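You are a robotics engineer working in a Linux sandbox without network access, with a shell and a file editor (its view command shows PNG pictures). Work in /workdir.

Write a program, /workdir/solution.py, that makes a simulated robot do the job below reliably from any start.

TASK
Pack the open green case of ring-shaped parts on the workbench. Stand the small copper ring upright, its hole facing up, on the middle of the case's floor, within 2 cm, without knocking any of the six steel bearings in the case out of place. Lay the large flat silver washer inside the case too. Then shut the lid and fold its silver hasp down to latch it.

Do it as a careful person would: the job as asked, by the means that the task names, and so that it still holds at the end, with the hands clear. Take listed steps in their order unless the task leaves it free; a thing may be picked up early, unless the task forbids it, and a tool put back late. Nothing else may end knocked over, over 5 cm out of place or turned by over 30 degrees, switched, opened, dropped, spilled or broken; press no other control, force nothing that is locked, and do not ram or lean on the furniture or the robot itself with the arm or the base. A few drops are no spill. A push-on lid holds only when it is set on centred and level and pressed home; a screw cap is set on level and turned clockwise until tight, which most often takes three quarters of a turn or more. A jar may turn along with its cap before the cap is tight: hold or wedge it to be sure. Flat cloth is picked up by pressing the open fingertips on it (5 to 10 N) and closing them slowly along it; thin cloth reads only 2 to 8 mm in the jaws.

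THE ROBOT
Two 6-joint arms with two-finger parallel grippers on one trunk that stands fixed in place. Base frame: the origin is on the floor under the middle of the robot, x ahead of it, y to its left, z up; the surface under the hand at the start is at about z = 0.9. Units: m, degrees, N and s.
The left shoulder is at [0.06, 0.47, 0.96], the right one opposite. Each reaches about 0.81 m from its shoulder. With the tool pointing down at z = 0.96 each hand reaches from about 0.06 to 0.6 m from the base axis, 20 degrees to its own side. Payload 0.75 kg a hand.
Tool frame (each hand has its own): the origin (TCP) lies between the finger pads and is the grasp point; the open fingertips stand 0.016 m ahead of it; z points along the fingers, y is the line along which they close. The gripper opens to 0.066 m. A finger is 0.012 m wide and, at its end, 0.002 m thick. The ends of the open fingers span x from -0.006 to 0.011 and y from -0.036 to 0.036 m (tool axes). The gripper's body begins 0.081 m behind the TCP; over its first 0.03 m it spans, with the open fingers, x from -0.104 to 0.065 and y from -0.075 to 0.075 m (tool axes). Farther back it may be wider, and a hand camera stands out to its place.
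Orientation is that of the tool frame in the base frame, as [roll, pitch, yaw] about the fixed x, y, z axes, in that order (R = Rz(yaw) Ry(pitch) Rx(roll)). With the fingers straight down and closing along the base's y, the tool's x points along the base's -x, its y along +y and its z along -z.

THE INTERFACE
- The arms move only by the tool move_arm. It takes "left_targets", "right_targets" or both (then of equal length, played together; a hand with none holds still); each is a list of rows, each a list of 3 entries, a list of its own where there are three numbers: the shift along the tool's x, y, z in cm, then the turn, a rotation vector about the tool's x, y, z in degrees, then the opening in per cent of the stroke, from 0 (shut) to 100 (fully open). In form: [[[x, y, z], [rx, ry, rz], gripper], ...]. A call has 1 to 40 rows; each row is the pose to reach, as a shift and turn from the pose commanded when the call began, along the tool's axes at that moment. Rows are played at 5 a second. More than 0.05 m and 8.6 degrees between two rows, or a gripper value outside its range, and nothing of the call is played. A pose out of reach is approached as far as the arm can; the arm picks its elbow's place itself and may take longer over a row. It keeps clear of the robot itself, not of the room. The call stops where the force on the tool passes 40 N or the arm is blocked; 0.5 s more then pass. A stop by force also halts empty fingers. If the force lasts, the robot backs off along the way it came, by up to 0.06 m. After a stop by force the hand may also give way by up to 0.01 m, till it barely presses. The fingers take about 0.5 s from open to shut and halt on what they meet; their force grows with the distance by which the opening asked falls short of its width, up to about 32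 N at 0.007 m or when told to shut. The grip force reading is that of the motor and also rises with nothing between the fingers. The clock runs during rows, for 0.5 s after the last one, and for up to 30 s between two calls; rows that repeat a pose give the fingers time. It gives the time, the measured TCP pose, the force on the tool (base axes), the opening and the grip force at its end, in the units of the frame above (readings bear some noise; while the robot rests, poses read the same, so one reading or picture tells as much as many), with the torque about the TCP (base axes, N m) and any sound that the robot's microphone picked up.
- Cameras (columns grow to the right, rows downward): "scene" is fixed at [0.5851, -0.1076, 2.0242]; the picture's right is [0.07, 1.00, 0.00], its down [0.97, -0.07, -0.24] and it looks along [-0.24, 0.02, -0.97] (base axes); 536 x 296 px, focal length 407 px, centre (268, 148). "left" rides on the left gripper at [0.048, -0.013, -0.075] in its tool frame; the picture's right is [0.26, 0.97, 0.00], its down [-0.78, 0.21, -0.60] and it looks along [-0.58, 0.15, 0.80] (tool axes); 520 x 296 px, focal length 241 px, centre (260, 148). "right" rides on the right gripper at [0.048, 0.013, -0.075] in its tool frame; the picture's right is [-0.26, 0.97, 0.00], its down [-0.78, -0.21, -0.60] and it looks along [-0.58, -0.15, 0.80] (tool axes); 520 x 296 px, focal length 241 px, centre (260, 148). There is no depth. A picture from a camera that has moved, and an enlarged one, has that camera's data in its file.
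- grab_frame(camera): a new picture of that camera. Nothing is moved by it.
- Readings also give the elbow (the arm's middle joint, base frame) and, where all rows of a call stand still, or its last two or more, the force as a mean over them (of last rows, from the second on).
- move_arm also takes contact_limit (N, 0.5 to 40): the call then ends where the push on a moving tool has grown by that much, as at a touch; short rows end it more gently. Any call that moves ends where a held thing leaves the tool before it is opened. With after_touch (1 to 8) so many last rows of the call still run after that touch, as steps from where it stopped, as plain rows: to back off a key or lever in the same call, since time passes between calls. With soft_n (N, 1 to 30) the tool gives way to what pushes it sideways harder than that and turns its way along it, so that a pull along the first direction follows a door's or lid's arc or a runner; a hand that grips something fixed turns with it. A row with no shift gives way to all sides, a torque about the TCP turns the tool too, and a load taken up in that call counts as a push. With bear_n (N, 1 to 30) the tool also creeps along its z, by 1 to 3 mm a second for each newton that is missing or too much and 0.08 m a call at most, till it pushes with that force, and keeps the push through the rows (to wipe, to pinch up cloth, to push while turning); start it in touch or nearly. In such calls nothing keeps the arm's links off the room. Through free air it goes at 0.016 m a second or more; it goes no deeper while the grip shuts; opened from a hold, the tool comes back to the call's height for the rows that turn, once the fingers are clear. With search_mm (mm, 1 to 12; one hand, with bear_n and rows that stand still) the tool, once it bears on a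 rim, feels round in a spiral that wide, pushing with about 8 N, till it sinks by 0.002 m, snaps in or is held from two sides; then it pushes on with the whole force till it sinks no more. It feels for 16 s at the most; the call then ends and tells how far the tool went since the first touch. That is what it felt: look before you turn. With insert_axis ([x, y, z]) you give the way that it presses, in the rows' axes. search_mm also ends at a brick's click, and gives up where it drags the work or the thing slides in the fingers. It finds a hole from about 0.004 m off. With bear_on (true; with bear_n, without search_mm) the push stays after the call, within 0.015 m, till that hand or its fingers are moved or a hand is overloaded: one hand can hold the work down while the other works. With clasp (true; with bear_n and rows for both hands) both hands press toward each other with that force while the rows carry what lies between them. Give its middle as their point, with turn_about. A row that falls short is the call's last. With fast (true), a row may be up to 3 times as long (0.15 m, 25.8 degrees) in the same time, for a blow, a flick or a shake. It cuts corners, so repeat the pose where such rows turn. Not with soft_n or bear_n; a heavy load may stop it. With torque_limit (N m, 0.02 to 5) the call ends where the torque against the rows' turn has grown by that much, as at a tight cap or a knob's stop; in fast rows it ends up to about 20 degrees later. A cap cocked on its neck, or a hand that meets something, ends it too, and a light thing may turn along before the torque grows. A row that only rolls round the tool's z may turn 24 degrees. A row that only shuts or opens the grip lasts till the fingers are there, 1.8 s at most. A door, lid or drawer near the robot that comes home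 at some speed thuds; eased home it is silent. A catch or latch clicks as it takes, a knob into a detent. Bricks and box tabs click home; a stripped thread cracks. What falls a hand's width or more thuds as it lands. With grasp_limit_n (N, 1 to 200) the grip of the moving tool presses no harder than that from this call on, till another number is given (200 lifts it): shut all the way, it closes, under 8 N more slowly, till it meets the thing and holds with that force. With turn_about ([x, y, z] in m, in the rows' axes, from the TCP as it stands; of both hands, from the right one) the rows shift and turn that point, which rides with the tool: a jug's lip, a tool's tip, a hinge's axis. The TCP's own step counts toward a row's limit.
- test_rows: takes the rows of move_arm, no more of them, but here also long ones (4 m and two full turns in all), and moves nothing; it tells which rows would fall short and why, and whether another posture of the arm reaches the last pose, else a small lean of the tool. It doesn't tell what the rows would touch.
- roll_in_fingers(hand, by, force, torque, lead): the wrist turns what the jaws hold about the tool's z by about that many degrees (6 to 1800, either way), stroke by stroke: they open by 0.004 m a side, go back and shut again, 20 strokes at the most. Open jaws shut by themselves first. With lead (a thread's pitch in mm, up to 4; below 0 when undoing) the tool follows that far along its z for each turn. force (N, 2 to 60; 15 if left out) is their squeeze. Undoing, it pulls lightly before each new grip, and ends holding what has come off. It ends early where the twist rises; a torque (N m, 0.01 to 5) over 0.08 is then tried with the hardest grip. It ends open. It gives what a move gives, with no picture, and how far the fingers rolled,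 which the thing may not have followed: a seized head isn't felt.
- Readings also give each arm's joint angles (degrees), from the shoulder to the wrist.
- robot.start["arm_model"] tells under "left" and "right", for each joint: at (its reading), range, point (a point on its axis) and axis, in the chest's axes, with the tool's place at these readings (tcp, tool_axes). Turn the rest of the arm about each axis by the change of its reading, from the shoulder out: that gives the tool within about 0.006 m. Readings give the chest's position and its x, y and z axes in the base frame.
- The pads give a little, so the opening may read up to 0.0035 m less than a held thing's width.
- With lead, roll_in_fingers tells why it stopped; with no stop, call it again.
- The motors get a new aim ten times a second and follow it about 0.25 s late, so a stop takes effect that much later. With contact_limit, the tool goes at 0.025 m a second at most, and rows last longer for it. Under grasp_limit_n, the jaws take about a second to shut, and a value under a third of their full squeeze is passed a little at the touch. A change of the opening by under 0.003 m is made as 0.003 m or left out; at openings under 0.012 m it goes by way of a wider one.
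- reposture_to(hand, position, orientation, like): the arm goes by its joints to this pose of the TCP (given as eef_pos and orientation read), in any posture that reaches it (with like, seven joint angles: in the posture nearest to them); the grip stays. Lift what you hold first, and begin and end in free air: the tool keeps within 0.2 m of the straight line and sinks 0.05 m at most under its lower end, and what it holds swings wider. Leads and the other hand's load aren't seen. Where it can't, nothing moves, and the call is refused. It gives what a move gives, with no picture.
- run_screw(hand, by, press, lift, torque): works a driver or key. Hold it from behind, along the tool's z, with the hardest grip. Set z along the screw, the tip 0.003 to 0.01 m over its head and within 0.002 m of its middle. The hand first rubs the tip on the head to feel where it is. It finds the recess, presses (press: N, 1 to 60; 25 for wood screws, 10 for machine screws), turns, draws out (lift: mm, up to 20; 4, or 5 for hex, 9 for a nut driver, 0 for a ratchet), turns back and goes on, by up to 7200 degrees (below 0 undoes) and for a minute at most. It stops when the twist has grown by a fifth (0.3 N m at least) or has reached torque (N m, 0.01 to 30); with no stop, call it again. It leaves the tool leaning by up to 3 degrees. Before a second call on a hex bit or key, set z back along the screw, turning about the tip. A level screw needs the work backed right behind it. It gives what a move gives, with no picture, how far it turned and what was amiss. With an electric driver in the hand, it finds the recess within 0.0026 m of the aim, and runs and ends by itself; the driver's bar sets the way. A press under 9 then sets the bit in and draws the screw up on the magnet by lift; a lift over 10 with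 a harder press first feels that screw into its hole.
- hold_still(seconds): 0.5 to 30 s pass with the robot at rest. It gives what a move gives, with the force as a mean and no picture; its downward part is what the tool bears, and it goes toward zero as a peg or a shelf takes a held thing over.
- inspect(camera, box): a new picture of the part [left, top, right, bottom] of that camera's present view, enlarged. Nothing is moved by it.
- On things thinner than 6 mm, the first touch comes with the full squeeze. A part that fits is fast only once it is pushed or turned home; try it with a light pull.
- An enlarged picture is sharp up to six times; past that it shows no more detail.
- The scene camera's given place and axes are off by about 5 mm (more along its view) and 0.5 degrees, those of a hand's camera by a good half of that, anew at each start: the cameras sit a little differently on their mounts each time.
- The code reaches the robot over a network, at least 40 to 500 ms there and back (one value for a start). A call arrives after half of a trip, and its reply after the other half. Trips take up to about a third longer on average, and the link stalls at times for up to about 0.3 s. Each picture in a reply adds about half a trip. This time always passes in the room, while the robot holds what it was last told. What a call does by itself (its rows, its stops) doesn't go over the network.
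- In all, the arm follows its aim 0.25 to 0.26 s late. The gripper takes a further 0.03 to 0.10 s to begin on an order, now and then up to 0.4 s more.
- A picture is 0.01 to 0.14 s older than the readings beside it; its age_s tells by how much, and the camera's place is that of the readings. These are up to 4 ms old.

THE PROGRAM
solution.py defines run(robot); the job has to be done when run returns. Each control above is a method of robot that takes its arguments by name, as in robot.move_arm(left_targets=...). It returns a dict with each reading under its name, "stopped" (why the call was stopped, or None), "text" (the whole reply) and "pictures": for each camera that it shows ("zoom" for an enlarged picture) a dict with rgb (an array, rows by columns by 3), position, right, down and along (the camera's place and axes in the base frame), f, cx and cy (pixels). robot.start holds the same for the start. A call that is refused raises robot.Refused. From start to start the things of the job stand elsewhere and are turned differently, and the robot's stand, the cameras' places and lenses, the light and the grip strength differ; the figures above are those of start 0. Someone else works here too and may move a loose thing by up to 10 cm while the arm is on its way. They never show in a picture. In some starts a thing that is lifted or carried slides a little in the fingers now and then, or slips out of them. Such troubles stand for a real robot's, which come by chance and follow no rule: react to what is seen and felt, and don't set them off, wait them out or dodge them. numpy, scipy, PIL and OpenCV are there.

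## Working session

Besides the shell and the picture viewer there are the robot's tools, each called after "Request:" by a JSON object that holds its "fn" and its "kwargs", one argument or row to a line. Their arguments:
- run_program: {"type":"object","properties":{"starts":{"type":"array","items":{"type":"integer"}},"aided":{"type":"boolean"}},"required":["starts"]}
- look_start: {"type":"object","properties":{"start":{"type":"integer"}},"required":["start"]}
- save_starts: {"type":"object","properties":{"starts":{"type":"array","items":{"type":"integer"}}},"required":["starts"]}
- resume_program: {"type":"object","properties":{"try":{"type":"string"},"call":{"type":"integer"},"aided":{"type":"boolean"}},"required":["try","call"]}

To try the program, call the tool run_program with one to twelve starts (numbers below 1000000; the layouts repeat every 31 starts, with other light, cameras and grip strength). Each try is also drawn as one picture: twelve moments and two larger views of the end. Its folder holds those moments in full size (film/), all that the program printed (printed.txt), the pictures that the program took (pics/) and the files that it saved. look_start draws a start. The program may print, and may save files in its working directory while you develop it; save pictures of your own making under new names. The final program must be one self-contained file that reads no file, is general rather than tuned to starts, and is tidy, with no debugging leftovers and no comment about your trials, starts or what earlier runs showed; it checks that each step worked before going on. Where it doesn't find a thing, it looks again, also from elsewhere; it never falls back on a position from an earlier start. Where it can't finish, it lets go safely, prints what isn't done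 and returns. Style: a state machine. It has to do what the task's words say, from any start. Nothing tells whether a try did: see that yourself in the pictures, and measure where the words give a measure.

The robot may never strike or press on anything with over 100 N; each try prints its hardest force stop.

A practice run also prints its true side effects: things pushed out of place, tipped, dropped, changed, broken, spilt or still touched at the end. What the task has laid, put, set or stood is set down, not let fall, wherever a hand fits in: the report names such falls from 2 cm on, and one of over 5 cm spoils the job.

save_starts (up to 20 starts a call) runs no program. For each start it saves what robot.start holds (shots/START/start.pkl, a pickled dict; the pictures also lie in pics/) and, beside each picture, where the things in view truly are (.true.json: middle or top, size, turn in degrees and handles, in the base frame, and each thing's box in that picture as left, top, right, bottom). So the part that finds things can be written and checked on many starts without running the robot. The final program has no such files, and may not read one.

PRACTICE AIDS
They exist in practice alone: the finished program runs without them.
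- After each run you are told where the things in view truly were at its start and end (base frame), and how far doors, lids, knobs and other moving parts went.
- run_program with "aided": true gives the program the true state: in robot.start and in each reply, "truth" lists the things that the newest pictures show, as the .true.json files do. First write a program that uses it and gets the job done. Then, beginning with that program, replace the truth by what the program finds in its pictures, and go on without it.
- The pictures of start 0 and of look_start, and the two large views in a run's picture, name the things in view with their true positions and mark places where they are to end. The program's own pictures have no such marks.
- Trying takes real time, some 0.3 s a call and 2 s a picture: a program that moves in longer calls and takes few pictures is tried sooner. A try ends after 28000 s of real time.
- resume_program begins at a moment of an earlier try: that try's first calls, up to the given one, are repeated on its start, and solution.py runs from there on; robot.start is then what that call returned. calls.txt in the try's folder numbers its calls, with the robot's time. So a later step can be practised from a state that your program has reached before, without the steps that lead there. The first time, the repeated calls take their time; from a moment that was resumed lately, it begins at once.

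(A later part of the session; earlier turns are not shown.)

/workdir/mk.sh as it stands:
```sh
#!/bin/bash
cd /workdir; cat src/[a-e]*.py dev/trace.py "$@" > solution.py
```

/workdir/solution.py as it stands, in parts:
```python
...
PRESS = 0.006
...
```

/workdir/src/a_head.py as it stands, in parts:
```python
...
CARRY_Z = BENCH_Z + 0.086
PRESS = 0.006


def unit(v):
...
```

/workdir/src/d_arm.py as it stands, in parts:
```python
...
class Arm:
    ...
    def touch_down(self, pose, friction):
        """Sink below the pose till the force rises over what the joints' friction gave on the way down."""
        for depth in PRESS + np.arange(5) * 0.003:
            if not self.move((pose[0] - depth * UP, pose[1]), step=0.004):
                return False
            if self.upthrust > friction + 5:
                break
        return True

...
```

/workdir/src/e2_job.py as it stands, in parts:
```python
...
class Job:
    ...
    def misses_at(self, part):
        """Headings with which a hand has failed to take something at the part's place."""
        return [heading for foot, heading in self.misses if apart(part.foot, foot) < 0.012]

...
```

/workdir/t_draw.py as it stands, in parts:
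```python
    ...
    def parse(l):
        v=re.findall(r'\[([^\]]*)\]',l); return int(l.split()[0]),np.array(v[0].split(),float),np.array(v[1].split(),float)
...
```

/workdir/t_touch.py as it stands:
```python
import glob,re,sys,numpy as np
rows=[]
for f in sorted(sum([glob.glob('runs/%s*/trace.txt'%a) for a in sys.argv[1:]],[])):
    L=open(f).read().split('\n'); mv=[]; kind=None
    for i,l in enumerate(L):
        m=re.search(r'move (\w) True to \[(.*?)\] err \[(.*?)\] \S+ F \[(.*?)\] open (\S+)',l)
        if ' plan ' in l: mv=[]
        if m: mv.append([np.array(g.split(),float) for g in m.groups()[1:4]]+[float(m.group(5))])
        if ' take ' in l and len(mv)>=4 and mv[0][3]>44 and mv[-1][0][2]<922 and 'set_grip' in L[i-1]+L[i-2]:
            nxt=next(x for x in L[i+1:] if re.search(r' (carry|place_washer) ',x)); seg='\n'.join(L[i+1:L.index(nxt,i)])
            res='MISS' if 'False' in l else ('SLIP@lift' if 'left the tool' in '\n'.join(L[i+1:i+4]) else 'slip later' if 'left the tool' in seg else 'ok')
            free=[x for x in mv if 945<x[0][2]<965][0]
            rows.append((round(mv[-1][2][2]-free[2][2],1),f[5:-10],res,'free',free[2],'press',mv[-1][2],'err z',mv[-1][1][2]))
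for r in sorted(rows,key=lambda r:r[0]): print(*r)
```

```bash
cd /workdir && python sm.py 050; python t_touch.py 050 | cut -c1-140; grep -vE "sightings \w+ \[\]|find_case" runs/050_start123456/trace.txt | awk '/survey place_ring/{p=1} p' | grep -nE "plan |take |carry |set_down |place_|stopped|False to|truth [0-9]+ (fender|copper|bearing case \()|camera_error" | cut -c1-200 | head -90
```

```text
050_start123456 t365 plans 8 slip 0 miss 5 stops 4 nolook 9 moved 0 lid 1 strokes 2 R 3,2 z913 t0 W -2,-50 z906 t0 bear 1 case [0. 0. 0.] hasp -0.0 | ok
050_start161803 t190 plans 3 slip 0 miss 1 stops 0 nolook 1 moved 0 lid 1 strokes 2 R 5,-4 z913 t0 W -2,46 z906 t0 bear 1 case [0. 0. 0.] hasp -0.0 | ok
050_start310012 t195 plans 3 slip 1 miss 0 stops 0 nolook 0 moved 0 lid 1 strokes 2 R 2,3 z913 t0 W -3,44 z906 t0 bear 1 case [0. 2. 0.] hasp 0.1 | The washer slipped out of the fingers.
ok
050_start3777 t178 plans 2 slip 0 miss 0 stops 0 nolook 3 moved 0 lid 1 strokes 2 R 4,4 z913 t0 W 1,48 z906 t0 bear 1 case [1. 1. 0.] hasp 0.0 | ok
050_start45 t178 plans 2 slip 0 miss 0 stops 0 nolook 2 moved 0 lid 1 strokes 2 R 0,3 z913 t0 W 0,-49 z906 t0 bear 2 case [ 1.  3. -1.] hasp -0.0 | ok
050_start73205 t241 plans 3 slip 0 miss 1 stops 0 nolook 2 moved 0 lid 1 strokes 2 R 2,2 z913 t0 W -1,48 z906 t0 bear 1 case [2. 2. 0.] hasp -0.0 | ok
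050_start76 t211 plans 2 slip 0 miss 0 stops 0 nolook 2 moved 0 lid 1 strokes 2 R 2,1 z913 t0 W 0,41 z906 t0 bear 1 case [0. 1. 0.] hasp -0.0 | ok
050_start905569 t241 plans 4 slip 2 miss 0 stops 0 nolook 1 moved 0 lid 1 strokes 2 R 2,-2 z913 t0 W 4,39 z906 t0 bear 1 case [4. 3. 0.] hasp 0.1 | The washer slipped out of the fingers.
The washer slipped out of the fingers.
ok
7.8 050_start45 ok free [1.4 0.3 7.5] press [-1.1  2.9 15.3] err z 4.8
8.6 050_start310012 slip later free [ 0.8 -0.9  6.4] press [-0.7 -2.  15. ] err z 8.1
11.3 050_start310012 ok free [ 0.  -1.4  6.8] press [ 2.8  0.6 18.1] err z 5.0
11.7 050_start161803 ok free [-0.1 -1.8  6.9] press [ 1.8 -0.3 18.6] err z 4.5
11.8 050_start73205 ok free [ 1.7 -0.7  7.7] press [ 1.2  1.1 19.5] err z 7.5
12.3 050_start3777 ok free [ 3.3 -0.5  7. ] press [ 3.4 -2.2 19.3] err z 5.5
12.6 050_start905569 slip later free [1.2 0.3 6.5] press [-0.1 -0.1 19.1] err z 4.4
13.7 050_start905569 SLIP@lift free [0.6 1.5 7. ] press [-1.9  0.7 20.7] err z 4.4
14.4 050_start905569 ok free [-0.3 -1.3  6.1] press [-2.3 -0.1 20.5] err z 4.4
16.4 050_start123456 ok free [ 0.7 -2.1  5.9] press [-3.3 -4.1 22.3] err z 5.1
19.6 050_start123456 MISS free [1.2 2.3 7.2] press [-1.5 10.4 26.8] err z 7.1
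22.8 050_start76 ok free [ 1.6 -0.2  6.6] press [-4.3  1.5 29.4] err z 6.0
23.3 050_start123456 MISS free [1.3 0.7 7.4] press [-8.6 14.2 30.7] err z 8.0
26.6 050_start123456 MISS free [ 0.3 -1.5  8.5] press [-15.4   1.2  35.1] err z 5.9
1:24 t34 survey place_ring
3:26 t34 plan Plan(5.5 right [90 35] [75 35] [455.1 -88.8 457.4  51.2 905. ] lifts [18 18 21 21 21 21 24 33 54 60 60 60])
6:   = truth 29 copper ferrule ([351, -209, 908], '', 0)
8:   = truth 30 copper ferrule ([361, -196, 908], '', 0)
10:30 t41 take False
13:32 t48 place_ring place_ring
16:38 t48 plan Plan(0.2 right [30 10] [60 10] [300. -20. 300. -20. 900.] lifts [18])
24:   = truth 45 copper ferrule ([362, -197, 908], '', 0)
26:45 t60 take True
27:   = truth 46 copper ferrule ([364, -198, 969], '', 1)
29:   = truth 47 copper ferrule ([295, -19, 967], '', 0)
32:   = truth 49 copper ferrule ([294, -19, 923], '', 0)
34:49 t66 carry True
35:   = truth 50 copper ferrule ([294, -19, 919], '', 0)
37:   = truth 51 copper ferrule ([295, -18, 908], '', 0)
40:52 t70 set_down True
43:54 t76 place_ring place_ring
45:56 t76 plan Plan(1.0 left [300  18] [345  18] [363.6 122.9 457.5  51.5 905. ] lifts [18 18 18 18 21 39 57 57 57 57])
53:   = truth 63 copper ferrule ([294, -19, 908], '', 0)
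55:63 t88 take True
56:   = truth 64 copper ferrule ([296, -19, 971], '', 0)
58:   = truth 65 copper ferrule ([357, 124, 972], '', 0)
62:   = truth 68 copper ferrule ([451, 53, 931], '', 0)
64:68 t96 carry True
65:   = truth 69 copper ferrule ([452, 53, 928], '', 1)
67:   = truth 70 copper ferrule ([453, 53, 913], '', 0)
69:   = truth 71 copper ferrule ([453, 51, 913], '', 0)
70:   = truth 71 bearing case ([450, 48, 924], '', 0)
72:71 t101 set_down True
75:73 t107 place_ring place_ring
77:75 t107 place_ring place_washer
79:77 t107 plan Plan(2.5 left [315  30] [270  30] [354.4  20.2 455.1   0.8 905. ] lifts [18 18 30 45 57 57 57 57 57])
90:   = truth 86 fender washer ([341, 356, 901], '', 0)
93:87 t122 take False
96:89 t127 place_washer place_washer
99:95 t127 plan Plan(2.6 left [315  30] [270  30] [354.4  20.3 455.1   0.9 905. ] lifts [18 18 30 45 57 57 57 57 57])
109:   ! 103 ['stops so far: 1, the hardest at 48 N', 'stopped in row 6 (left hand): the force on the tool passed its limit at 48 N (the readings are from after the stop); the commanded pose is now th
110:103 t141 move l False to [344.2 359.5 913.9] err [ 1.2 -1.7  9.4] 1.1 F [-2.2 -1.8  1. ] open 52.9
111:103 t141 take False
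117:106 t147 place_washer place_washer
120:112 t147 plan Plan(2.9 left [270  30] [270  30] [354.4  20.  455.2   0.7 905. ] lifts [18 18 30 45 57 57 57 57 57])
134:   = truth 120 fender washer ([338, 354, 901], '', 0)
135:   ! 120 ['stops so far: 2, the hardest at 50 N', 'stopped in row 1 (left hand): the force on the tool passed its limit at 50 N (the readings are from after the stop); the commanded pose is now th
139:121 t162 take False
145:124 t169 place_washer place_washer
148:130 t169 plan Plan(3.0 left [ 0 30] [270  30] [354.4  20.2 455.1   0.8 905. ] lifts [18 18 30 45 57 57 57 57 57])
164:   = truth 139 fender washer ([341, 357, 901], '', 0)
165:   ! 139 ['stops so far: 3, the hardest at 59 N', 'stopped in row 1 (left hand): the force on the tool passed its limit at 59 N (the readings are from after the stop); the commanded pose is now th
169:140 t185 take False
175:143 t191 place_washer place_washer
178:149 t191 plan Plan(3.2 left [60 30] [270  30] [354.4  20.2 455.2   0.8 905. ] lifts [18 18 30 45 57 60 60 60 60])
194:   = truth 158 fender washer ([342, 362, 901], '', 0)
195:   ! 158 ['stops so far: 4, the hardest at 59 N', 'stopped in row 1 (left hand): the force on the tool passed its limit at 42 N (the readings are from after the stop); the commanded pose is now th
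197:158 t207 take True
198:   = truth 159 fender washer ([340, 362, 967], '', 0)
201:   = truth 160 fender washer ([339, 362, 966], '', 1)
203:   = truth 161 fender washer ([344, 19, 966], '', 1)
208:   = truth 164 fender washer ([448, 2, 920], '', 1)
211:164 t219 carry True
212:   = truth 165 fender washer ([448, 1, 917], '', 1)
215:   = truth 166 fender washer ([448, -2, 906], '', 1)
218:   = truth 167 copper ferrule ([451, 51, 913], '', 0)
219:   = truth 167 fender washer ([446, -2, 906], '', 0)
220:   = truth 167 bearing case ([448, 48, 924], '', 0)
223:167 t223 set_down True
228:169 t230 place_washer place_washer
238:181 t243 place_washer shut_lid
250:190 t260 shut_lid place_ring
252:192 t260 place_ring place_washer
262:204 t274 place_washer shut_lid
307:   = truth 228 fender washer ([447, -2, 906], '', 0)
310:   = truth 229 copper ferrule ([452, 52, 913], '', 0)
311:   = truth 229 fender washer ([447, -1, 906], '', 0)
313:   = truth 229 bearing case ([449, 49, 924], '', 0)
316:   = truth 230 fender washer ([448, -1, 906], '', 0)
317:   = truth 230 bearing case ([450, 49, 924], '', 0)
340:   = truth 241 copper ferrule ([453, 53, 913], '', 0)
341:   = truth 241 fender washer ([448, 0, 906], '', 0)
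342:   = truth 241 bearing case ([450, 50, 924], '', 0)
```

```bash
cd /workdir && grep -vE "sightings \w+ \[\]|find_case" runs/050_start123456/trace.txt | awk '/^(7[7-9]|8[0-7]|9[5-9]|10[0-3]|11[2-9]|12[01]|13[0-9]|14[9]|15[0-8]) t|truth (8[0-7]|10[0-3]|11[2-9]|12[01]|13[0-9]|15[0-8]) /' | grep -v "to \[ 210" | cut -c1-170; head -30 runs/050_start123456/trace.txt | grep -E "look|camera_error|find_case"
```

```text
77 t107 sightings washer [Part([353.1 351.1 900. ] None 5.43)]
77 t107 plan Plan(2.5 left [315  30] [270  30] [354.4  20.2 455.1   0.8 905. ] lifts [18 18 30 45 57 57 57 57 57])
78 t112 move l True to [351.5 352.7 986. ] err [ 1.1 -1.1  3.4] 0.9 F [0.4 1.4 7.4] open 52.7
79 t112 look left True [ 0.7  2.6 -1.6] [ 4.   1.4 -1.6] mount True
80 t114 move l True to [351.5 352.7 954.9] err [ 0.4 -2.2  2.9] 0.7 F [1.3 0.7 7.4] open 52.7
81 t114 look left True [-0.5  1.1 -2. ] [ 3.6  1.5 -2.1] mount True
81 t114 sightings washer [Part([353.1 349.1 900. ] None 0.98)]
82 t116 move l True to [351.5 350.7 931.9] err [ 1.4 -1.1  3.9] 1.0 F [0.6 2.4 8.2] open 52.7
83 t116 look left False [-1.4  0.3 -1.6] [ 3.4  1.5 -2.4] mount True
83 t116 sightings washer [Part([354.1 349.1 900. ] None 0.87)]
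84 t117 move l True to [352.5 350.7 931.9] err [-0.4  0.1 -1.3] 0.4 F [-4.5  1.1  0.8] open 52.7
85 t119 move l True to [352.5 350.7 913.9] err [ 3.1 -0.3  8. ] 1.0 F [-8.6 14.2 30.7] open 52.9
   = truth 86 fender washer ([341, 356, 901], '', 0)
86 t120 set_grip open 0.0
87 t122 set_grip open 50.7
87 t122 take False
95 t127 sightings washer [Part([344.8 360.9 900. ] None 5.62)]
95 t127 plan Plan(2.6 left [315  30] [270  30] [354.4  20.3 455.1   0.9 905. ] lifts [18 18 30 45 57 57 57 57 57])
96 t134 move l True to [343.2 362.5 986. ] err [1.2 0.4 0.6] 0.4 F [-0.8 -0.1  8.1] open 52.9
97 t134 look left True [ 0.5  2.5 -1.6] [ 3.9  1.5 -1.7] mount True
98 t136 move l True to [343.2 362.5 954.9] err [ 0.6 -0.8  0.8] 0.3 F [ 0.4 -1.1  7.3] open 52.9
99 t136 look left False [-1.1  1.4 -1.2] [ 3.7  1.6 -2.1] mount True
99 t136 sightings washer [Part([345.8 358.9 900. ] None 0.98)]
100 t138 move l True to [344.2 360.5 931.9] err [ 1.9 -0.4  1. ] 0.3 F [2.1 2.  8. ] open 52.9
101 t138 look left False [-2.2  0.5 -0.8] [ 3.5  1.6 -2.4] mount True
101 t138 sightings washer [Part([345.8 357.9 900. ] None 0.84)]
102 t139 move l True to [344.2 359.5 931.9] err [ 0.3 -0.8 -0.6] 0.2 F [ 9.8  1.4 -0.3] open 52.9
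103 t141 move l False to [344.2 359.5 913.9] err [ 1.2 -1.7  9.4] 1.1 F [-2.2 -1.8  1. ] open 52.9
103 t141 take False
112 t147 sightings washer [Part([344.8 360.7 900. ] None 5.90)]
112 t147 plan Plan(2.9 left [270  30] [270  30] [354.4  20.  455.2   0.7 905. ] lifts [18 18 30 45 57 57 57 57 57])
113 t154 move l True to [344.8 363.  986. ] err [-0.6 -0.5 -1.4] 0.5 F [ 1.8 -0.8  7.2] open 52.9
114 t154 look left True [-0.7  4.3 -4.2] [ 3.4  1.6 -1.9] mount True
115 t156 move l True to [344.8 363.  954.9] err [-1.8  0.  -0.4] 0.5 F [1.2 2.3 7.2] open 52.9
116 t156 look left False [-2.2  3.8 -3.7] [ 3.2  1.6 -2.2] mount True
116 t156 sightings washer [Part([343.8 357.7 900. ] None 2.12)]
117 t158 move l True to [343.8 360.  931.9] err [-1.2  0.2 -0.3] 0.2 F [2.6 0.8 7.2] open 52.9
118 t158 look left False [-3.1  3.4 -3.3] [ 3.1  1.6 -2.5] mount True
118 t158 sightings washer [Part([343.8 356.7 900. ] None 1.57)]
119 t160 move l True to [343.8 359.  913.9] err [-0.8  0.5  7.1] 0.5 F [-1.5 10.4 26.8] open 54.6
   = truth 120 fender washer ([338, 354, 901], '', 0)
120 t161 set_grip open 51.0
121 t162 set_grip open 53.6
121 t162 take False
130 t169 sightings washer [Part([341.8 357.8 900. ] None 5.57)]
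130 t169 plan Plan(3.0 left [ 0 30] [270  30] [354.4  20.2 455.1   0.8 905. ] lifts [18 18 30 45 57 57 57 57 57])
131 t176 move l True to [339.5 357.8 986. ] err [-2.5  1.  -0.3] 0.4 F [-1.8 -2.9  6.7] open 53.9
132 t176 look left True [8.4 4.  1.7] [ 4.3 -1.  -0.8] mount True
133 t178 move l True to [339.5 357.8 954.9] err [-2.3  0.8 -0.5] 0.5 F [ 0.3 -1.5  8.5] open 53.9
134 t178 look left True [7.7 2.7 1.9] [ 4.2 -0.8 -1.2] mount True
134 t178 sightings washer [Part([341.8 355.8 900. ] None 1.19)]
135 t180 move l True to [339.5 355.8 931.9] err [-2.3  1.6 -1. ] 0.6 F [-0.1 -1.2  8.9] open 53.9
136 t180 look left True [7.2 1.4 2.1] [ 4.  -0.8 -1.4] mount True
136 t180 sightings washer [Part([343.8 355.8 900. ] None 1.03)]
137 t181 move l True to [341.5 355.8 931.9] err [-0.3  1.  -3.1] 0.6 F [-10.2   4.4  -0.4] open 53.9
138 t183 move l True to [341.5 355.8 913.9] err [1.4 0.4 5.9] 0.6 F [-15.4   1.2  35.1] open 54.9
   = truth 139 fender washer ([341, 357, 901], '', 0)
139 t184 set_grip open 46.2
149 t191 sightings washer [Part([344.8 361.8 900. ] None 5.29)]
149 t191 plan Plan(3.2 left [60 30] [270  30] [354.4  20.2 455.2   0.8 905. ] lifts [18 18 30 45 57 60 60 60 60])
150 t199 move l True to [343.7 359.8 986. ] err [-2.2  1.  -0.9] 0.4 F [-0.1 -1.6  6.1] open 53.4
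151 t199 look left True [12.3  3.5  5.1] [ 4.7 -2.1 -0.6] mount True
152 t201 move l True to [343.7 359.8 954.9] err [-2.2  1.7 -1.7] 0.5 F [ 0.7 -2.1  5.9] open 53.4
153 t201 look left True [12.6  2.9  5.6] [ 4.5 -2.1 -1.1] mount True
153 t201 sightings washer [Part([345.8 360.8 900. ] None 2.35)]
154 t203 move l True to [344.7 358.8 931.9] err [-2.   1.7 -1.1] 0.6 F [ 0.7 -3.1  6.4] open 53.4
155 t203 look left True [12.5  2.5  5.9] [ 4.4 -2.  -1.4] mount True
155 t203 sightings washer [Part([345.8 360.8 900. ] None 1.84)]
156 t204 move l True to [344.7 358.8 931.9] err [-0.2  0.6 -1.1] 0.3 F [ 2.3 -0.2  6.8] open 53.4
157 t206 move l True to [344.7 358.8 913.9] err [0.7 0.5 5.1] 0.9 F [-3.3 -4.1 22.3] open 54.2
   = truth 158 fender washer ([342, 362, 901], '', 0)
158 t207 set_grip open 36.7
158 t207 take True
3 t3 find_case Case([462.9  47.5] -1.6 106.9)
4 t3 find_case Case([461.5  44.9] -0.9 107.5)
5 t3 camera_error [1.6 5.9 0.5]
10 t3 find_case Case([457.1  51.1] -0.9 108.5)
14 t11 look left True [9.4 4.3 4.7] [ 4.  -0.8 -0.7] mount True
17 t18 look right True [6.9 1.8 3.5] [-0.7 -3.8  2.8] mount True
21 t26 look left False [12.   4.   5.5] [ 3.8 -1.7  0.6] mount True
```

```bash
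cd /workdir && python - <<'P'
def sub(f,a,b):
    s=open(f).read(); assert s.count(a)==1,(f,a,s.count(a)); open(f,'w').write(s.replace(a,b))
f='src/d_arm.py'
sub(f,'''        """Sink below the pose till the force rises over what the joints' friction gave on the way down."""
        for depth in PRESS + np.arange(5) * 0.003:
''','''        """Sink to the pose and on, till the force rises over what the joints' friction gave on the way down."""
        for depth in np.arange(0, 0.018, 0.0025):
''')
P
./mk.sh; sed -n '/def touch_down/,/def press_line/p' solution.py
```

```text
    def touch_down(self, pose, friction):
        """Sink to the pose and on, till the force rises over what the joints' friction gave on the way down."""
        for depth in np.arange(0, 0.018, 0.0025):
            if not self.move((pose[0] - depth * UP, pose[1]), step=0.004):
                return False
            if self.upthrust > friction + 5:
                break
        return True

    def press_line(self):
```

Request:
{"fn": "run_program", "kwargs": {
  "starts": [123456,905569,310012,73205,100003,512996],
  "aided": true
}}

```text
start 123456: the program ran to its end; ended at 270 s after 174 calls; force stops 0; side effects: none; picture: runs/051_start123456/film.png
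truly, at the start (base frame, m): copper ferrule middle [0.314, -0.258, 0.908], turned 85.0 degrees; bearing case top [0.45, 0.05, 0.905], turned -90.0 degrees; ball bearing middle [0.485, 0.05, 0.908], turned -95.0 degrees; fender washer middle [0.349, 0.347, 0.901], turned 177.0 degrees; bearing case lid middle [0.57, 0.049, 1.027], turned to 110.0 degrees (shut 0.0, open 110.0); brass knob middle [0.4, -0.28, 0.913], turned 0.0 degrees; moisture meter switch middle [0.577, 0.421, 0.93], slid to -0.0 (shut 0.0, open 0.012); moisture meter middle [0.569, 0.468, 0.913], turned 100.0 degrees; started nail middle [0.62, -0.35, 0.975], slid to 0.0 (shut 0.0, open 0.025); cordless driver chuck middle [0.63, 0.276, 1.094], turned to -0.0 degrees (shut 0.0, open 360.0); walnut serving board middle [0.63, -0.56, 0.91], turned 90.0 degrees; bar clamp middle [0.6, 0.759, 0.912], turned 0.0 degrees; shelf beam middle [0.62, -0.27, 0.93], turned 90.0 degrees
truly, at the end (base frame, m): bearing case lid middle [0.451, 0.051, 0.954], turned to -0.0 degrees (shut 0.0, open 110.0); bearing case hasp middle [0.363, 0.052, 0.94], turned to 0.0 degrees (shut 0.0, open 80.0); brass knob middle [0.4, -0.28, 0.913], turned 0.0 degrees; moisture meter switch middle [0.577, 0.421, 0.93], slid to -0.0 (shut 0.0, open 0.012); moisture meter middle [0.569, 0.468, 0.913], turned 100.0 degrees
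truly, parts that move: bearing case lid turns from 0 (shut) to 110 (open) degrees: 110 at the start, -0 to 110 on the way, -0 at the end; moisture meter switch slides from 0 (shut) to 12 (open) mm: -0 at the start, -0 to -0 on the way, -0 at the end; started nail slides from 0 (shut) to 25 (open) mm: 0 at the start, 0 to 0 on the way, 0 at the end; cordless driver chuck turns from 0 (shut) to 360 (open) degrees: -0 at the start, -0 to -0 on the way, -0 at the end; bearing case hasp turns from 0 (shut) to 80 (open) degrees: 80 at the start, -0 to 80 on the way, 0 at the end; old nail slides from 0 (shut) to 25 (open) mm: 16 at the start, 16 to 16 on the way, 16 at the end; cordless driver trigger slides from 0 (shut) to 8 (open) mm: -0 at the start, -0 to -0 on the way, -0 at the end; cordless driver direction switch slides from 0 (shut) to 8 (open) mm: 0 at the start, 0 to 0 on the way, 0 at the end
Done: the ring and the washer are in the case, the lid is shut and the hasp is latched.

start 905569: the program ran to its end; ended at 218 s after 130 calls; force stops 0; side effects: none; picture: runs/051_start905569/film.png
truly, at the start (base frame, m): copper ferrule middle [0.418, -0.232, 0.908], turned 139.0 degrees; bearing case top [0.45, 0.05, 0.905], turned -90.0 degrees; ball bearing middle [0.41, 0.05, 0.908], turned -87.0 degrees; ball bearing middle [0.485, 0.05, 0.908], turned -95.0 degrees; fender washer middle [0.38, 0.401, 0.901], turned -170.0 degrees; bearing case lid middle [0.57, 0.049, 1.027], turned to 110.0 degrees (shut 0.0, open 110.0); bearing case hasp middle [0.606, 0.05, 1.125], turned to 80.0 degrees (shut 0.0, open 80.0); brass knob middle [0.4, -0.28, 0.913], turned 0.0 degrees; moisture meter switch middle [0.577, 0.421, 0.93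], slid to -0.0 (shut 0.0, open 0.012); moisture meter middle [0.569, 0.468, 0.913], turned 100.0 degrees; started nail middle [0.62, -0.35, 0.975], slid to 0.0 (shut 0.0, open 0.025); cordless driver chuck middle [0.63, 0.276, 1.094], turned to -0.0 degrees (shut 0.0, open 360.0); walnut serving board middle [0.63, -0.56, 0.91], turned 90.0 degrees; bar clamp middle [0.6, 0.759, 0.912], turned 0.0 degrees; ball bearing middle [0.41, 0.13, 0.908], turned -93.0 degrees; shelf beam middle [0.62, -0.27, 0.93], turned 90.0 degrees
truly, at the end (base frame, m): bearing case lid middle [0.45, 0.05, 0.954], turned to -0.0 degrees (shut 0.0, open 110.0); bearing case hasp middle [0.362, 0.051, 0.94], turned to -0.0 degrees (shut 0.0, open 80.0); brass knob middle [0.4, -0.28, 0.913], turned 0.0 degrees; moisture meter switch middle [0.577, 0.421, 0.93], slid to -0.0 (shut 0.0, open 0.012); moisture meter middle [0.569, 0.468, 0.913], turned 100.0 degrees
truly, parts that move: bearing case lid turns from 0 (shut) to 110 (open) degrees: 110 at the start, -0 to 110 on the way, -0 at the end; bearing case hasp turns from 0 (shut) to 80 (open) degrees: 80 at the start, -0 to 80 on the way, -0 at the end; moisture meter switch slides from 0 (shut) to 12 (open) mm: -0 at the start, -0 to -0 on the way, -0 at the end; started nail slides from 0 (shut) to 25 (open) mm: 0 at the start, 0 to 0 on the way, 0 at the end; cordless driver chuck turns from 0 (shut) to 360 (open) degrees: -0 at the start, -0 to -0 on the way, -0 at the end; cordless driver trigger slides from 0 (shut) to 8 (open) mm: -0 at the start, -0 to -0 on the way, -0 at the end; old nail slides from 0 (shut) to 25 (open) mm: 16 at the start, 16 to 16 on the way, 16 at the end; cordless driver direction switch slides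 from 0 (shut) to 8 (open) mm: 0 at the start, 0 to 0 on the way, 0 at the end
Done: the ring and the washer are in the case, the lid is shut and the hasp is latched.

start 310012: the program ran to its end; ended at 193 s after 129 calls; force stops 0; side effects: none; picture: runs/051_start310012/film.png
truly, at the start (base frame, m): copper ferrule middle [0.343, -0.137, 0.908], turned 129.0 degrees; bearing case top [0.45, 0.05, 0.905], turned -90.0 degrees; ball bearing middle [0.41, 0.05, 0.908], turned -87.0 degrees; ball bearing middle [0.485, 0.05, 0.908], turned -95.0 degrees; fender washer middle [0.562, 0.309, 0.901], turned 20.0 degrees; bearing case lid middle [0.57, 0.049, 1.027], turned to 110.0 degrees (shut 0.0, open 110.0); bearing case hasp middle [0.606, 0.05, 1.125], turned to 80.0 degrees (shut 0.0, open 80.0); brass knob middle [0.4, -0.28, 0.913], turned 0.0 degrees; moisture meter switch middle [0.577, 0.421, 0.93], slid to -0.0 (shut 0.0, open 0.012); moisture meter middle [0.569, 0.468, 0.913], turned 100.0 degrees; started nail middle [0.62, -0.35, 0.975], slid to 0.0 (shut 0.0, open 0.025); cordless driver chuck middle [0.63, 0.276, 1.094], turned to -0.0 degrees (shut 0.0, open 360.0); walnut serving board middle [0.63, -0.56, 0.91], turned 90.0 degrees; bar clamp middle [0.6, 0.759, 0.912], turned 0.0 degrees; ball bearing middle [0.41, 0.13, 0.908], turned -93.0 degrees; shelf beam middle [0.62, -0.27, 0.93], turned 90.0 degrees
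truly, at the end (base frame, m): bearing case lid middle [0.45, 0.052, 0.954], turned to -0.0 degrees (shut 0.0, open 110.0); bearing case hasp middle [0.361, 0.052, 0.94], turned to 0.0 degrees (shut 0.0, open 80.0); brass knob middle [0.4, -0.28, 0.913], turned 0.0 degrees; moisture meter switch middle [0.577, 0.421, 0.93], slid to -0.0 (shut 0.0, open 0.012); moisture meter middle [0.569, 0.468, 0.913], turned 100.0 degrees
truly, parts that move: bearing case lid turns from 0 (shut) to 110 (open) degrees: 110 at the start, -0 to 110 on the way, -0 at the end; bearing case hasp turns from 0 (shut) to 80 (open) degrees: 80 at the start, -0 to 80 on the way, 0 at the end; moisture meter switch slides from 0 (shut) to 12 (open) mm: -0 at the start, -0 to -0 on the way, -0 at the end; started nail slides from 0 (shut) to 25 (open) mm: 0 at the start, 0 to 0 on the way, 0 at the end; cordless driver chuck turns from 0 (shut) to 360 (open) degrees: -0 at the start, -0 to -0 on the way, -0 at the end; centre top bench drawer slides from 0 (shut) to 380 (open) mm: 0 at the start, 0 to 0 on the way, 0 at the end; centre middle bench drawer slides from 0 (shut) to 380 (open) mm: 0 at the start, 0 to 0 on the way, 0 at the end; cordless driver direction switch slides from 0 (shut) to 8 (open) mm: 0 at the start, 0 to 0 on the way, 0 at the end
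Done: the ring and the washer are in the case, the lid is shut and the hasp is latched.

start 73205: the program ran to its end; ended at 227 s after 125 calls; force stops 0; side effects: none; picture: runs/051_start73205/film.png
truly, at the start (base frame, m): copper ferrule middle [0.314, -0.258, 0.908], turned 85.0 degrees; bearing case top [0.45, 0.05, 0.905], turned -90.0 degrees; ball bearing middle [0.41, 0.05, 0.908], turned -87.0 degrees; ball bearing middle [0.485, 0.05, 0.908], turned -95.0 degrees; fender washer middle [0.349, 0.347, 0.901], turned 177.0 degrees; bearing case lid middle [0.57, 0.049, 1.027], turned to 110.0 degrees (shut 0.0, open 110.0); bearing case hasp middle [0.606, 0.05, 1.125], turned to 80.0 degrees (shut 0.0, open 80.0); brass knob middle [0.4, -0.28, 0.913], turned 0.0 degrees; moisture meter switch middle [0.577, 0.421, 0.93], slid to -0.0 (shut 0.0, open 0.012); moisture meter middle [0.569, 0.468, 0.913], turned 100.0 degrees; started nail middle [0.62, -0.35, 0.975], slid to 0.0 (shut 0.0, open 0.025); cordless driver chuck middle [0.63, 0.276, 1.094], turned to -0.0 degrees (shut 0.0, open 360.0); walnut serving board middle [0.63, -0.56, 0.91], turned 90.0 degrees; bar clamp middle [0.6, 0.759, 0.912], turned 0.0 degrees; ball bearing middle [0.41, 0.13, 0.908], turned -93.0 degrees; shelf beam middle [0.62, -0.27, 0.93], turned 90.0 degrees
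truly, at the end (base frame, m): bearing case lid middle [0.448, 0.049, 0.954], turned to -0.0 degrees (shut 0.0, open 110.0); bearing case hasp middle [0.36, 0.05, 0.94], turned to 0.0 degrees (shut 0.0, open 80.0); brass knob middle [0.4, -0.28, 0.913], turned 0.0 degrees; moisture meter switch middle [0.577, 0.421, 0.93], slid to -0.0 (shut 0.0, open 0.012); moisture meter middle [0.569, 0.468, 0.913], turned 100.0 degrees
truly, parts that move: bearing case lid turns from 0 (shut) to 110 (open) degrees: 110 at the start, -0 to 110 on the way, -0 at the end; bearing case hasp turns from 0 (shut) to 80 (open) degrees: 80 at the start, -0 to 80 on the way, 0 at the end; moisture meter switch slides from 0 (shut) to 12 (open) mm: -0 at the start, -0 to -0 on the way, -0 at the end; started nail slides from 0 (shut) to 25 (open) mm: 0 at the start, 0 to 0 on the way, 0 at the end; cordless driver chuck turns from 0 (shut) to 360 (open) degrees: -0 at the start, -0 to -0 on the way, -0 at the end; cordless driver trigger slides from 0 (shut) to 8 (open) mm: -0 at the start, -0 to -0 on the way, -0 at the end; cordless driver direction switch slides from 0 (shut) to 8 (open) mm: 0 at the start, 0 to 0 on the way, 0 at the end; old nail slides from 0 (shut) to 25 (open) mm: 16 at the start, 16 to 16 on the way, 16 at the end
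Done: the ring and the washer are in the case, the lid is shut and the hasp is latched.

start 100003: the program ran to its end; ended at 204 s after 128 calls; force stops 0; side effects: none; picture: runs/051_start100003/film.png
truly, at the start (base frame, m): copper ferrule middle [0.418, -0.232, 0.908], turned 139.0 degrees; bearing case top [0.45, 0.05, 0.905], turned -90.0 degrees; ball bearing middle [0.41, 0.05, 0.908], turned -87.0 degrees; ball bearing middle [0.485, 0.05, 0.908], turned -95.0 degrees; fender washer middle [0.38, 0.401, 0.901], turned -170.0 degrees; bearing case lid middle [0.57, 0.049, 1.027], turned to 110.0 degrees (shut 0.0, open 110.0); bearing case hasp middle [0.606, 0.05, 1.125], turned to 80.0 degrees (shut 0.0, open 80.0); brass knob middle [0.4, -0.28, 0.913], turned 0.0 degrees; moisture meter switch middle [0.577, 0.421, 0.93], slid to -0.0 (shut 0.0, open 0.012); moisture meter middle [0.569, 0.468, 0.913], turned 100.0 degrees; started nail middle [0.62, -0.35, 0.975], slid to 0.0 (shut 0.0, open 0.025); cordless driver chuck middle [0.63, 0.276, 1.094], turned to -0.0 degrees (shut 0.0, open 360.0); walnut serving board middle [0.63, -0.56, 0.91], turned 90.0 degrees; bar clamp middle [0.6, 0.759, 0.912], turned 0.0 degrees; ball bearing middle [0.41, 0.13, 0.908], turned -93.0 degrees; shelf beam middle [0.62, -0.27, 0.93], turned 90.0 degrees
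truly, at the end (base frame, m): bearing case lid middle [0.45, 0.049, 0.954], turned to -0.0 degrees (shut 0.0, open 110.0); bearing case hasp middle [0.362, 0.05, 0.94], turned to 0.0 degrees (shut 0.0, open 80.0); brass knob middle [0.4, -0.28, 0.913], turned 0.0 degrees; moisture meter switch middle [0.577, 0.421, 0.93], slid to -0.0 (shut 0.0, open 0.012); moisture meter middle [0.569, 0.468, 0.913], turned 100.0 degrees; cordless driver chuck middle [0.63, 0.276, 1.094], turned to -0.0 degrees (shut 0.0, open 360.0)
truly, parts that move: bearing case lid turns from 0 (shut) to 110 (open) degrees: 110 at the start, -0 to 110 on the way, -0 at the end; bearing case hasp turns from 0 (shut) to 80 (open) degrees: 80 at the start, -0 to 80 on the way, 0 at the end; moisture meter switch slides from 0 (shut) to 12 (open) mm: -0 at the start, -0 to -0 on the way, -0 at the end; started nail slides from 0 (shut) to 25 (open) mm: 0 at the start, 0 to 0 on the way, 0 at the end; cordless driver chuck turns from 0 (shut) to 360 (open) degrees: -0 at the start, -0 to -0 on the way, -0 at the end; old nail slides from 0 (shut) to 25 (open) mm: 16 at the start, 16 to 16 on the way, 16 at the end; cordless driver trigger slides from 0 (shut) to 8 (open) mm: -0 at the start, -0 to -0 on the way, -0 at the end; cordless driver direction switch slides from 0 (shut) to 8 (open) mm: 0 at the start, 0 to 0 on the way, 0 at the end
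The washer slipped out of the fingers.
The washer slipped out of the fingers.
Done: the ring and the washer are in the case, the lid is shut and the hasp is latched.

start 512996: the program ran to its end; ended at 175 s after 115 calls; force stops 0; side effects: none; picture: runs/051_start512996/film.png
truly, at the start (base frame, m): copper ferrule middle [0.387, -0.206, 0.908], turned -23.0 degrees; bearing case top [0.45, 0.05, 0.905], turned -90.0 degrees; ball bearing middle [0.41, 0.05, 0.908], turned -87.0 degrees; ball bearing middle [0.485, 0.05, 0.908], turned -95.0 degrees; fender washer middle [0.351, 0.29, 0.901], turned 83.0 degrees; bearing case lid middle [0.57, 0.049, 1.027], turned to 110.0 degrees (shut 0.0, open 110.0); bearing case hasp middle [0.606, 0.05, 1.125], turned to 80.0 degrees (shut 0.0, open 80.0); brass knob middle [0.4, -0.28, 0.913], turned 0.0 degrees; moisture meter switch middle [0.577, 0.421, 0.93], slid to -0.0 (shut 0.0, open 0.012); moisture meter middle [0.569, 0.468, 0.913], turned 100.0 degrees; started nail middle [0.62, -0.35, 0.975], slid to 0.0 (shut 0.0, open 0.025); cordless driver chuck middle [0.63, 0.276, 1.094], turned to -0.0 degrees (shut 0.0, open 360.0); walnut serving board middle [0.63, -0.56, 0.91], turned 90.0 degrees; bar clamp middle [0.6, 0.759, 0.912], turned 0.0 degrees; ball bearing middle [0.41, 0.13, 0.908], turned -93.0 degrees; shelf beam middle [0.62, -0.27, 0.93], turned 90.0 degrees
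truly, at the end (base frame, m): bearing case lid middle [0.448, 0.051, 0.954], turned to -0.0 degrees (shut 0.0, open 110.0); bearing case hasp middle [0.36, 0.051, 0.94], turned to 0.0 degrees (shut 0.0, open 80.0); brass knob middle [0.4, -0.28, 0.913], turned 0.0 degrees; moisture meter switch middle [0.577, 0.421, 0.93], slid to -0.0 (shut 0.0, open 0.012); moisture meter middle [0.569, 0.468, 0.913], turned 100.0 degrees
truly, parts that move: bearing case lid turns from 0 (shut) to 110 (open) degrees: 110 at the start, -0 to 110 on the way, -0 at the end; bearing case hasp turns from 0 (shut) to 80 (open) degrees: 80 at the start, -0 to 80 on the way, 0 at the end; moisture meter switch slides from 0 (shut) to 12 (open) mm: -0 at the start, -0 to -0 on the way, -0 at the end; started nail slides from 0 (shut) to 25 (open) mm: 0 at the start, 0 to 0 on the way, 0 at the end; cordless driver chuck turns from 0 (shut) to 360 (open) degrees: -0 at the start, -0 to -0 on the way, -0 at the end; old nail slides from 0 (shut) to 25 (open) mm: 16 at the start, 16 to 16 on the way, 16 at the end
Done: the ring and the washer are in the case, the lid is shut and the hasp is latched.
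```

```bash
cd /workdir && python sm.py 051; python t_touch.py 051 | cut -c1-140; for s in 100003 123456; do echo == $s; awk '/place_ring place_washer/{p=1} /place_washer shut_lid/{p=0} p' runs/051_start$s/trace.txt | grep -E "plan |take |carry |set_down |stopped|False to|truth [0-9]+ fender|set_grip|to \[.* 9[12][0-9]\.. *\] err" | cut -c1-150 | head -60; done
```

```text
051_start100003 t204 plans 3 slip 2 miss 0 stops 0 nolook 1 moved 0 lid 1 strokes 2 R 3,1 z913 t0 W 4,63 z906 t0 bear 1 case [1. 0. 0.] hasp 0.0 | The washer slipped out of the fingers.
The washer slipped out of the fingers.
ok
051_start123456 t270 plans 4 slip 0 miss 2 stops 0 nolook 7 moved 0 lid 1 strokes 2 R 2,5 z913 t0 W 0,-42 z906 t0 bear 1 case [2. 1. 0.] hasp 0.0 | ok
051_start310012 t193 plans 3 slip 0 miss 1 stops 0 nolook 0 moved 0 lid 1 strokes 2 R 0,-1 z913 t0 W -3,48 z906 t0 bear 2 case [1. 3. 0.] hasp 0.0 | ok
051_start512996 t175 plans 2 slip 0 miss 0 stops 0 nolook 0 moved 0 lid 1 strokes 2 R 2,1 z913 t0 W -2,49 z906 t0 bear 1 case [-1.  1.  0.] hasp 0.0 | ok
051_start73205 t227 plans 2 slip 0 miss 0 stops 0 nolook 2 moved 0 lid 1 strokes 2 R 3,3 z913 t0 W 2,46 z906 t0 bear 1 case [-1.  0.  0.] hasp 0.0 | ok
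051_start905569 t218 plans 3 slip 0 miss 1 stops 0 nolook 1 moved 0 lid 1 strokes 2 R 2,-2 z913 t0 W 0,46 z906 t0 bear 1 case [1. 0. 0.] hasp -0.0 | ok
5.6 051_start123456 MISS free [0.7 2.3 8.3] press [-1.1  1.2 13.9] err z 1.9
6.6 051_start123456 ok free [-2.3 -1.8  7.7] press [-4.1 -0.5 14.3] err z 0.7
7.1 051_start73205 ok free [ 1.1 -1.8  6. ] press [-3.9  2.8 13.1] err z 4.4
7.9 051_start905569 ok free [1.3 1.6 7. ] press [ 2.5 -0.7 14.9] err z 5.6
8.8 051_start310012 ok free [ 0.8 -1.5  5.4] press [ 3.4 -2.3 14.2] err z 4.6
9.8 051_start100003 slip later free [1.2 1.  7. ] press [ 2.   0.8 16.8] err z 1.0
10.2 051_start512996 ok free [0.1 0.2 6.2] press [ 2.9 -3.  16.4] err z 5.4
12.9 051_start100003 SLIP@lift free [1.2 0.9 7. ] press [-0.8 -1.1 19.9] err z 4.0
14.0 051_start123456 MISS free [0.1 1.8 7.8] press [-6.7  3.4 21.8] err z 2.3
== 100003
42 t59 plan Plan(0.7 left [345  10] [270  10] [436.9 203.4 431.9 105.5 905. ] lifts [18 18 21 21 57 60 60 60 60])
50 t71 move l True to [363.1 410.8 919.1] err [-1.1 -0.1  1.7] 0.4 F [-1.1  0.8  8.2] open 52.9
51 t72 move l True to [363.1 410.8 916.6] err [-0.8 -0.2  4. ] 0.7 F [-0.8 -1.1 19.9] open 52.9
   = truth 52 fender washer ([379, 397, 901], '', 0)
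52 t73 set_grip open 32.0
52 t73 take True
   = truth 53 fender washer ([379, 401, 901], '', 0)
   ! 53 ['stopped in row 6 (left hand): the held thing left the tool; the commanded pose is now the measured one']
53 t76 move l False to [362.3 406.9 986. ] err [-2.2  0.7 -3.2] 0.3 F [5.  0.1 3.7] open 0.0
53 t76 carry False
57 t79 plan Plan(0.7 left [345  10] [270  10] [436.9 203.5 431.9 105.6 905. ] lifts [18 18 21 21 57 57 57 57 57])
64 t89 move l True to [361.1 411.8 919.1] err [-1.  -0.5  1. ] 0.3 F [ 2.   0.8 16.8] open 52.6
   = truth 65 fender washer ([379, 398, 901], '', 0)
65 t90 set_grip open 32.0
65 t90 take True
   = truth 66 fender washer ([379, 399, 964], '', 1)
   = truth 67 fender washer ([455, 191, 963], '', 2)
   = truth 70 fender washer ([454, 113, 906], '', 0)
   ! 70 ['stopped in row 12 (left hand): the held thing left the tool; the commanded pose is now the measured one']
70 t100 move l False to [431.9 103.  942.1] err [ 1.4  1.9 -4.2] 0.2 F [10.2 -9.5  5. ] open 0.0
70 t100 carry False
== 123456
47 t66 plan Plan(2.5 left [315  30] [270  30] [353.9  22.8 456.6   3.3 905. ] lifts [18 18 27 45 57 57 57 57 57])
55 t77 move l True to [352.5 351.7 919.9] err [ 0.6 -2.   1.9] 0.6 F [-1.1  1.2 13.9] open 52.5
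   = truth 56 fender washer ([318, 385, 901], '', 0)
56 t78 set_grip open 0.0
57 t80 set_grip open 50.8
57 t80 take False
65 t85 plan Plan(2.5 left [345  30] [270  30] [354.   22.9 456.7   3.3 905. ] lifts [18 18 27 45 57 57 57 57 57])
72 t97 move l True to [321.2 388.9 919.9] err [0.9 0.5 2.3] 0.5 F [-6.7  3.4 21.8] open 52.4
   = truth 73 fender washer ([296, 394, 901], '', 0)
73 t99 set_grip open 0.0
74 t100 set_grip open 51.2
74 t100 take False
82 t105 plan Plan(2.5 left [ 0 25] [270  25] [353.9  22.6 454.7   5.1 905. ] lifts [18 18 27 45 57 57 57 57 57])
89 t117 move l True to [299.5 399.1 919.9] err [-0.7  0.1  0.7] 0.1 F [-4.1 -0.5 14.3] open 52.9
   = truth 90 fender washer ([297, 397, 901], '', 0)
90 t118 set_grip open 32.5
90 t118 take True
   = truth 91 fender washer ([295, 398, 964], '', 0)
   = truth 92 fender washer ([346, 23, 962], '', 0)
   = truth 94 fender washer ([346, 22, 962], '', 0)
   = truth 95 fender washer ([450, 11, 920], '', 2)
95 t128 carry True
   = truth 96 fender washer ([449, 10, 919], '', 2)
   = truth 97 fender washer ([449, 8, 907], '', 2)
97 t131 move l True to [454.7   5.9 919.1] err [ 0.7 -0.3  3.3] 0.5 F [ 15.  -12.7   3.9] open 32.5
   = truth 98 fender washer ([450, 8, 906], '', 0)
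98 t132 set_grip open 45.7
98 t132 set_down True
```

```bash
cd /workdir && python - <<'P'
def sub(f,a,b):
    s=open(f).read(); assert s.count(a)==1,(f,a,s.count(a)); open(f,'w').write(s.replace(a,b))
sub('src/d_arm.py','if self.upthrust > friction + 5:','if self.upthrust > friction + TOUCH_N:')
sub('src/a_head.py','PRESS = 0.006\n','PRESS = 0.006\nTOUCH_N = 7\n')
sub('src/e2_job.py','''"""Headings with which a hand has failed to take something at the part's place."""''','''"""Headings with which a hand has failed to take something at the part's place; NaN where none could try."""''')
P
./final.sh; python -m py_compile solution.py; wc -l solution.py; awk 'length>120{print FILENAME":"FNR": "length}' solution.py; grep -nE "truth|pickle|open\(|trial|start [0-9]|debug|TODO" solution.py; python -m pyflakes solution.py 2>&1 | head; python - <<'P'
import ast,re,collections
s=open('/workdir/solution.py').read(); t=ast.parse(s)
names=[n.name for n in ast.walk(t) if isinstance(n,(ast.FunctionDef,ast.ClassDef))]+[x.id for n in t.body if isinstance(n,ast.Assign) for x in ast.walk(n.targets[0]) if isinstance(x,ast.Name)]
print('unused:',[n for n in names if len(re.findall(r'\b%s\b'%n,s))<2 and not n.startswith('__')])
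P
cp solution.py keep_final_v3.py; md5sum solution.py; rm -rf src_v3; cp -r src src_v3; sed -n '/^def camera_error/,/^class Part/p' solution.py
```

```text
1656 solution.py
python3.13: No module named pyflakes
unused: []
3afd94f95efc4a9b8824f7f170128886  solution.py
def camera_error(view, hidden, case):
    """The likeliest tilt and rise of the camera that give the case its true size; zero if its outline does not fit."""
    pixels = open_outline(green_areas(view) & grow(view.cover(case.solids()), 21), hidden)[::4]
    if len(pixels) < 100:
        return np.zeros(3)
    steps = np.r_[SCENE_DOUBT, 0.01, 0.01, 4, 5]

    def misses(x):
        error, place = np.split(x * steps, [3])
        return outside_by(view.corrected(error), Case(*place).solids(), pixels) + OUTLINE_INSET

    def costs(x, slack):
        return np.r_[x[:3], np.tanh(misses(x) / slack) * np.sqrt(40 / len(pixels))]

    x = np.r_[0, 0, 0, case.middle[:2], case.yaw, case.lid] / steps
    for slack in (5, 2.5, 1.2):
        x = least_squares(costs, x, args=(slack,), max_nfev=30).x
    return (x * steps)[:3] if np.mean(np.abs(misses(x)) < 1.5) > 0.6 else np.zeros(3)


class Part:
```

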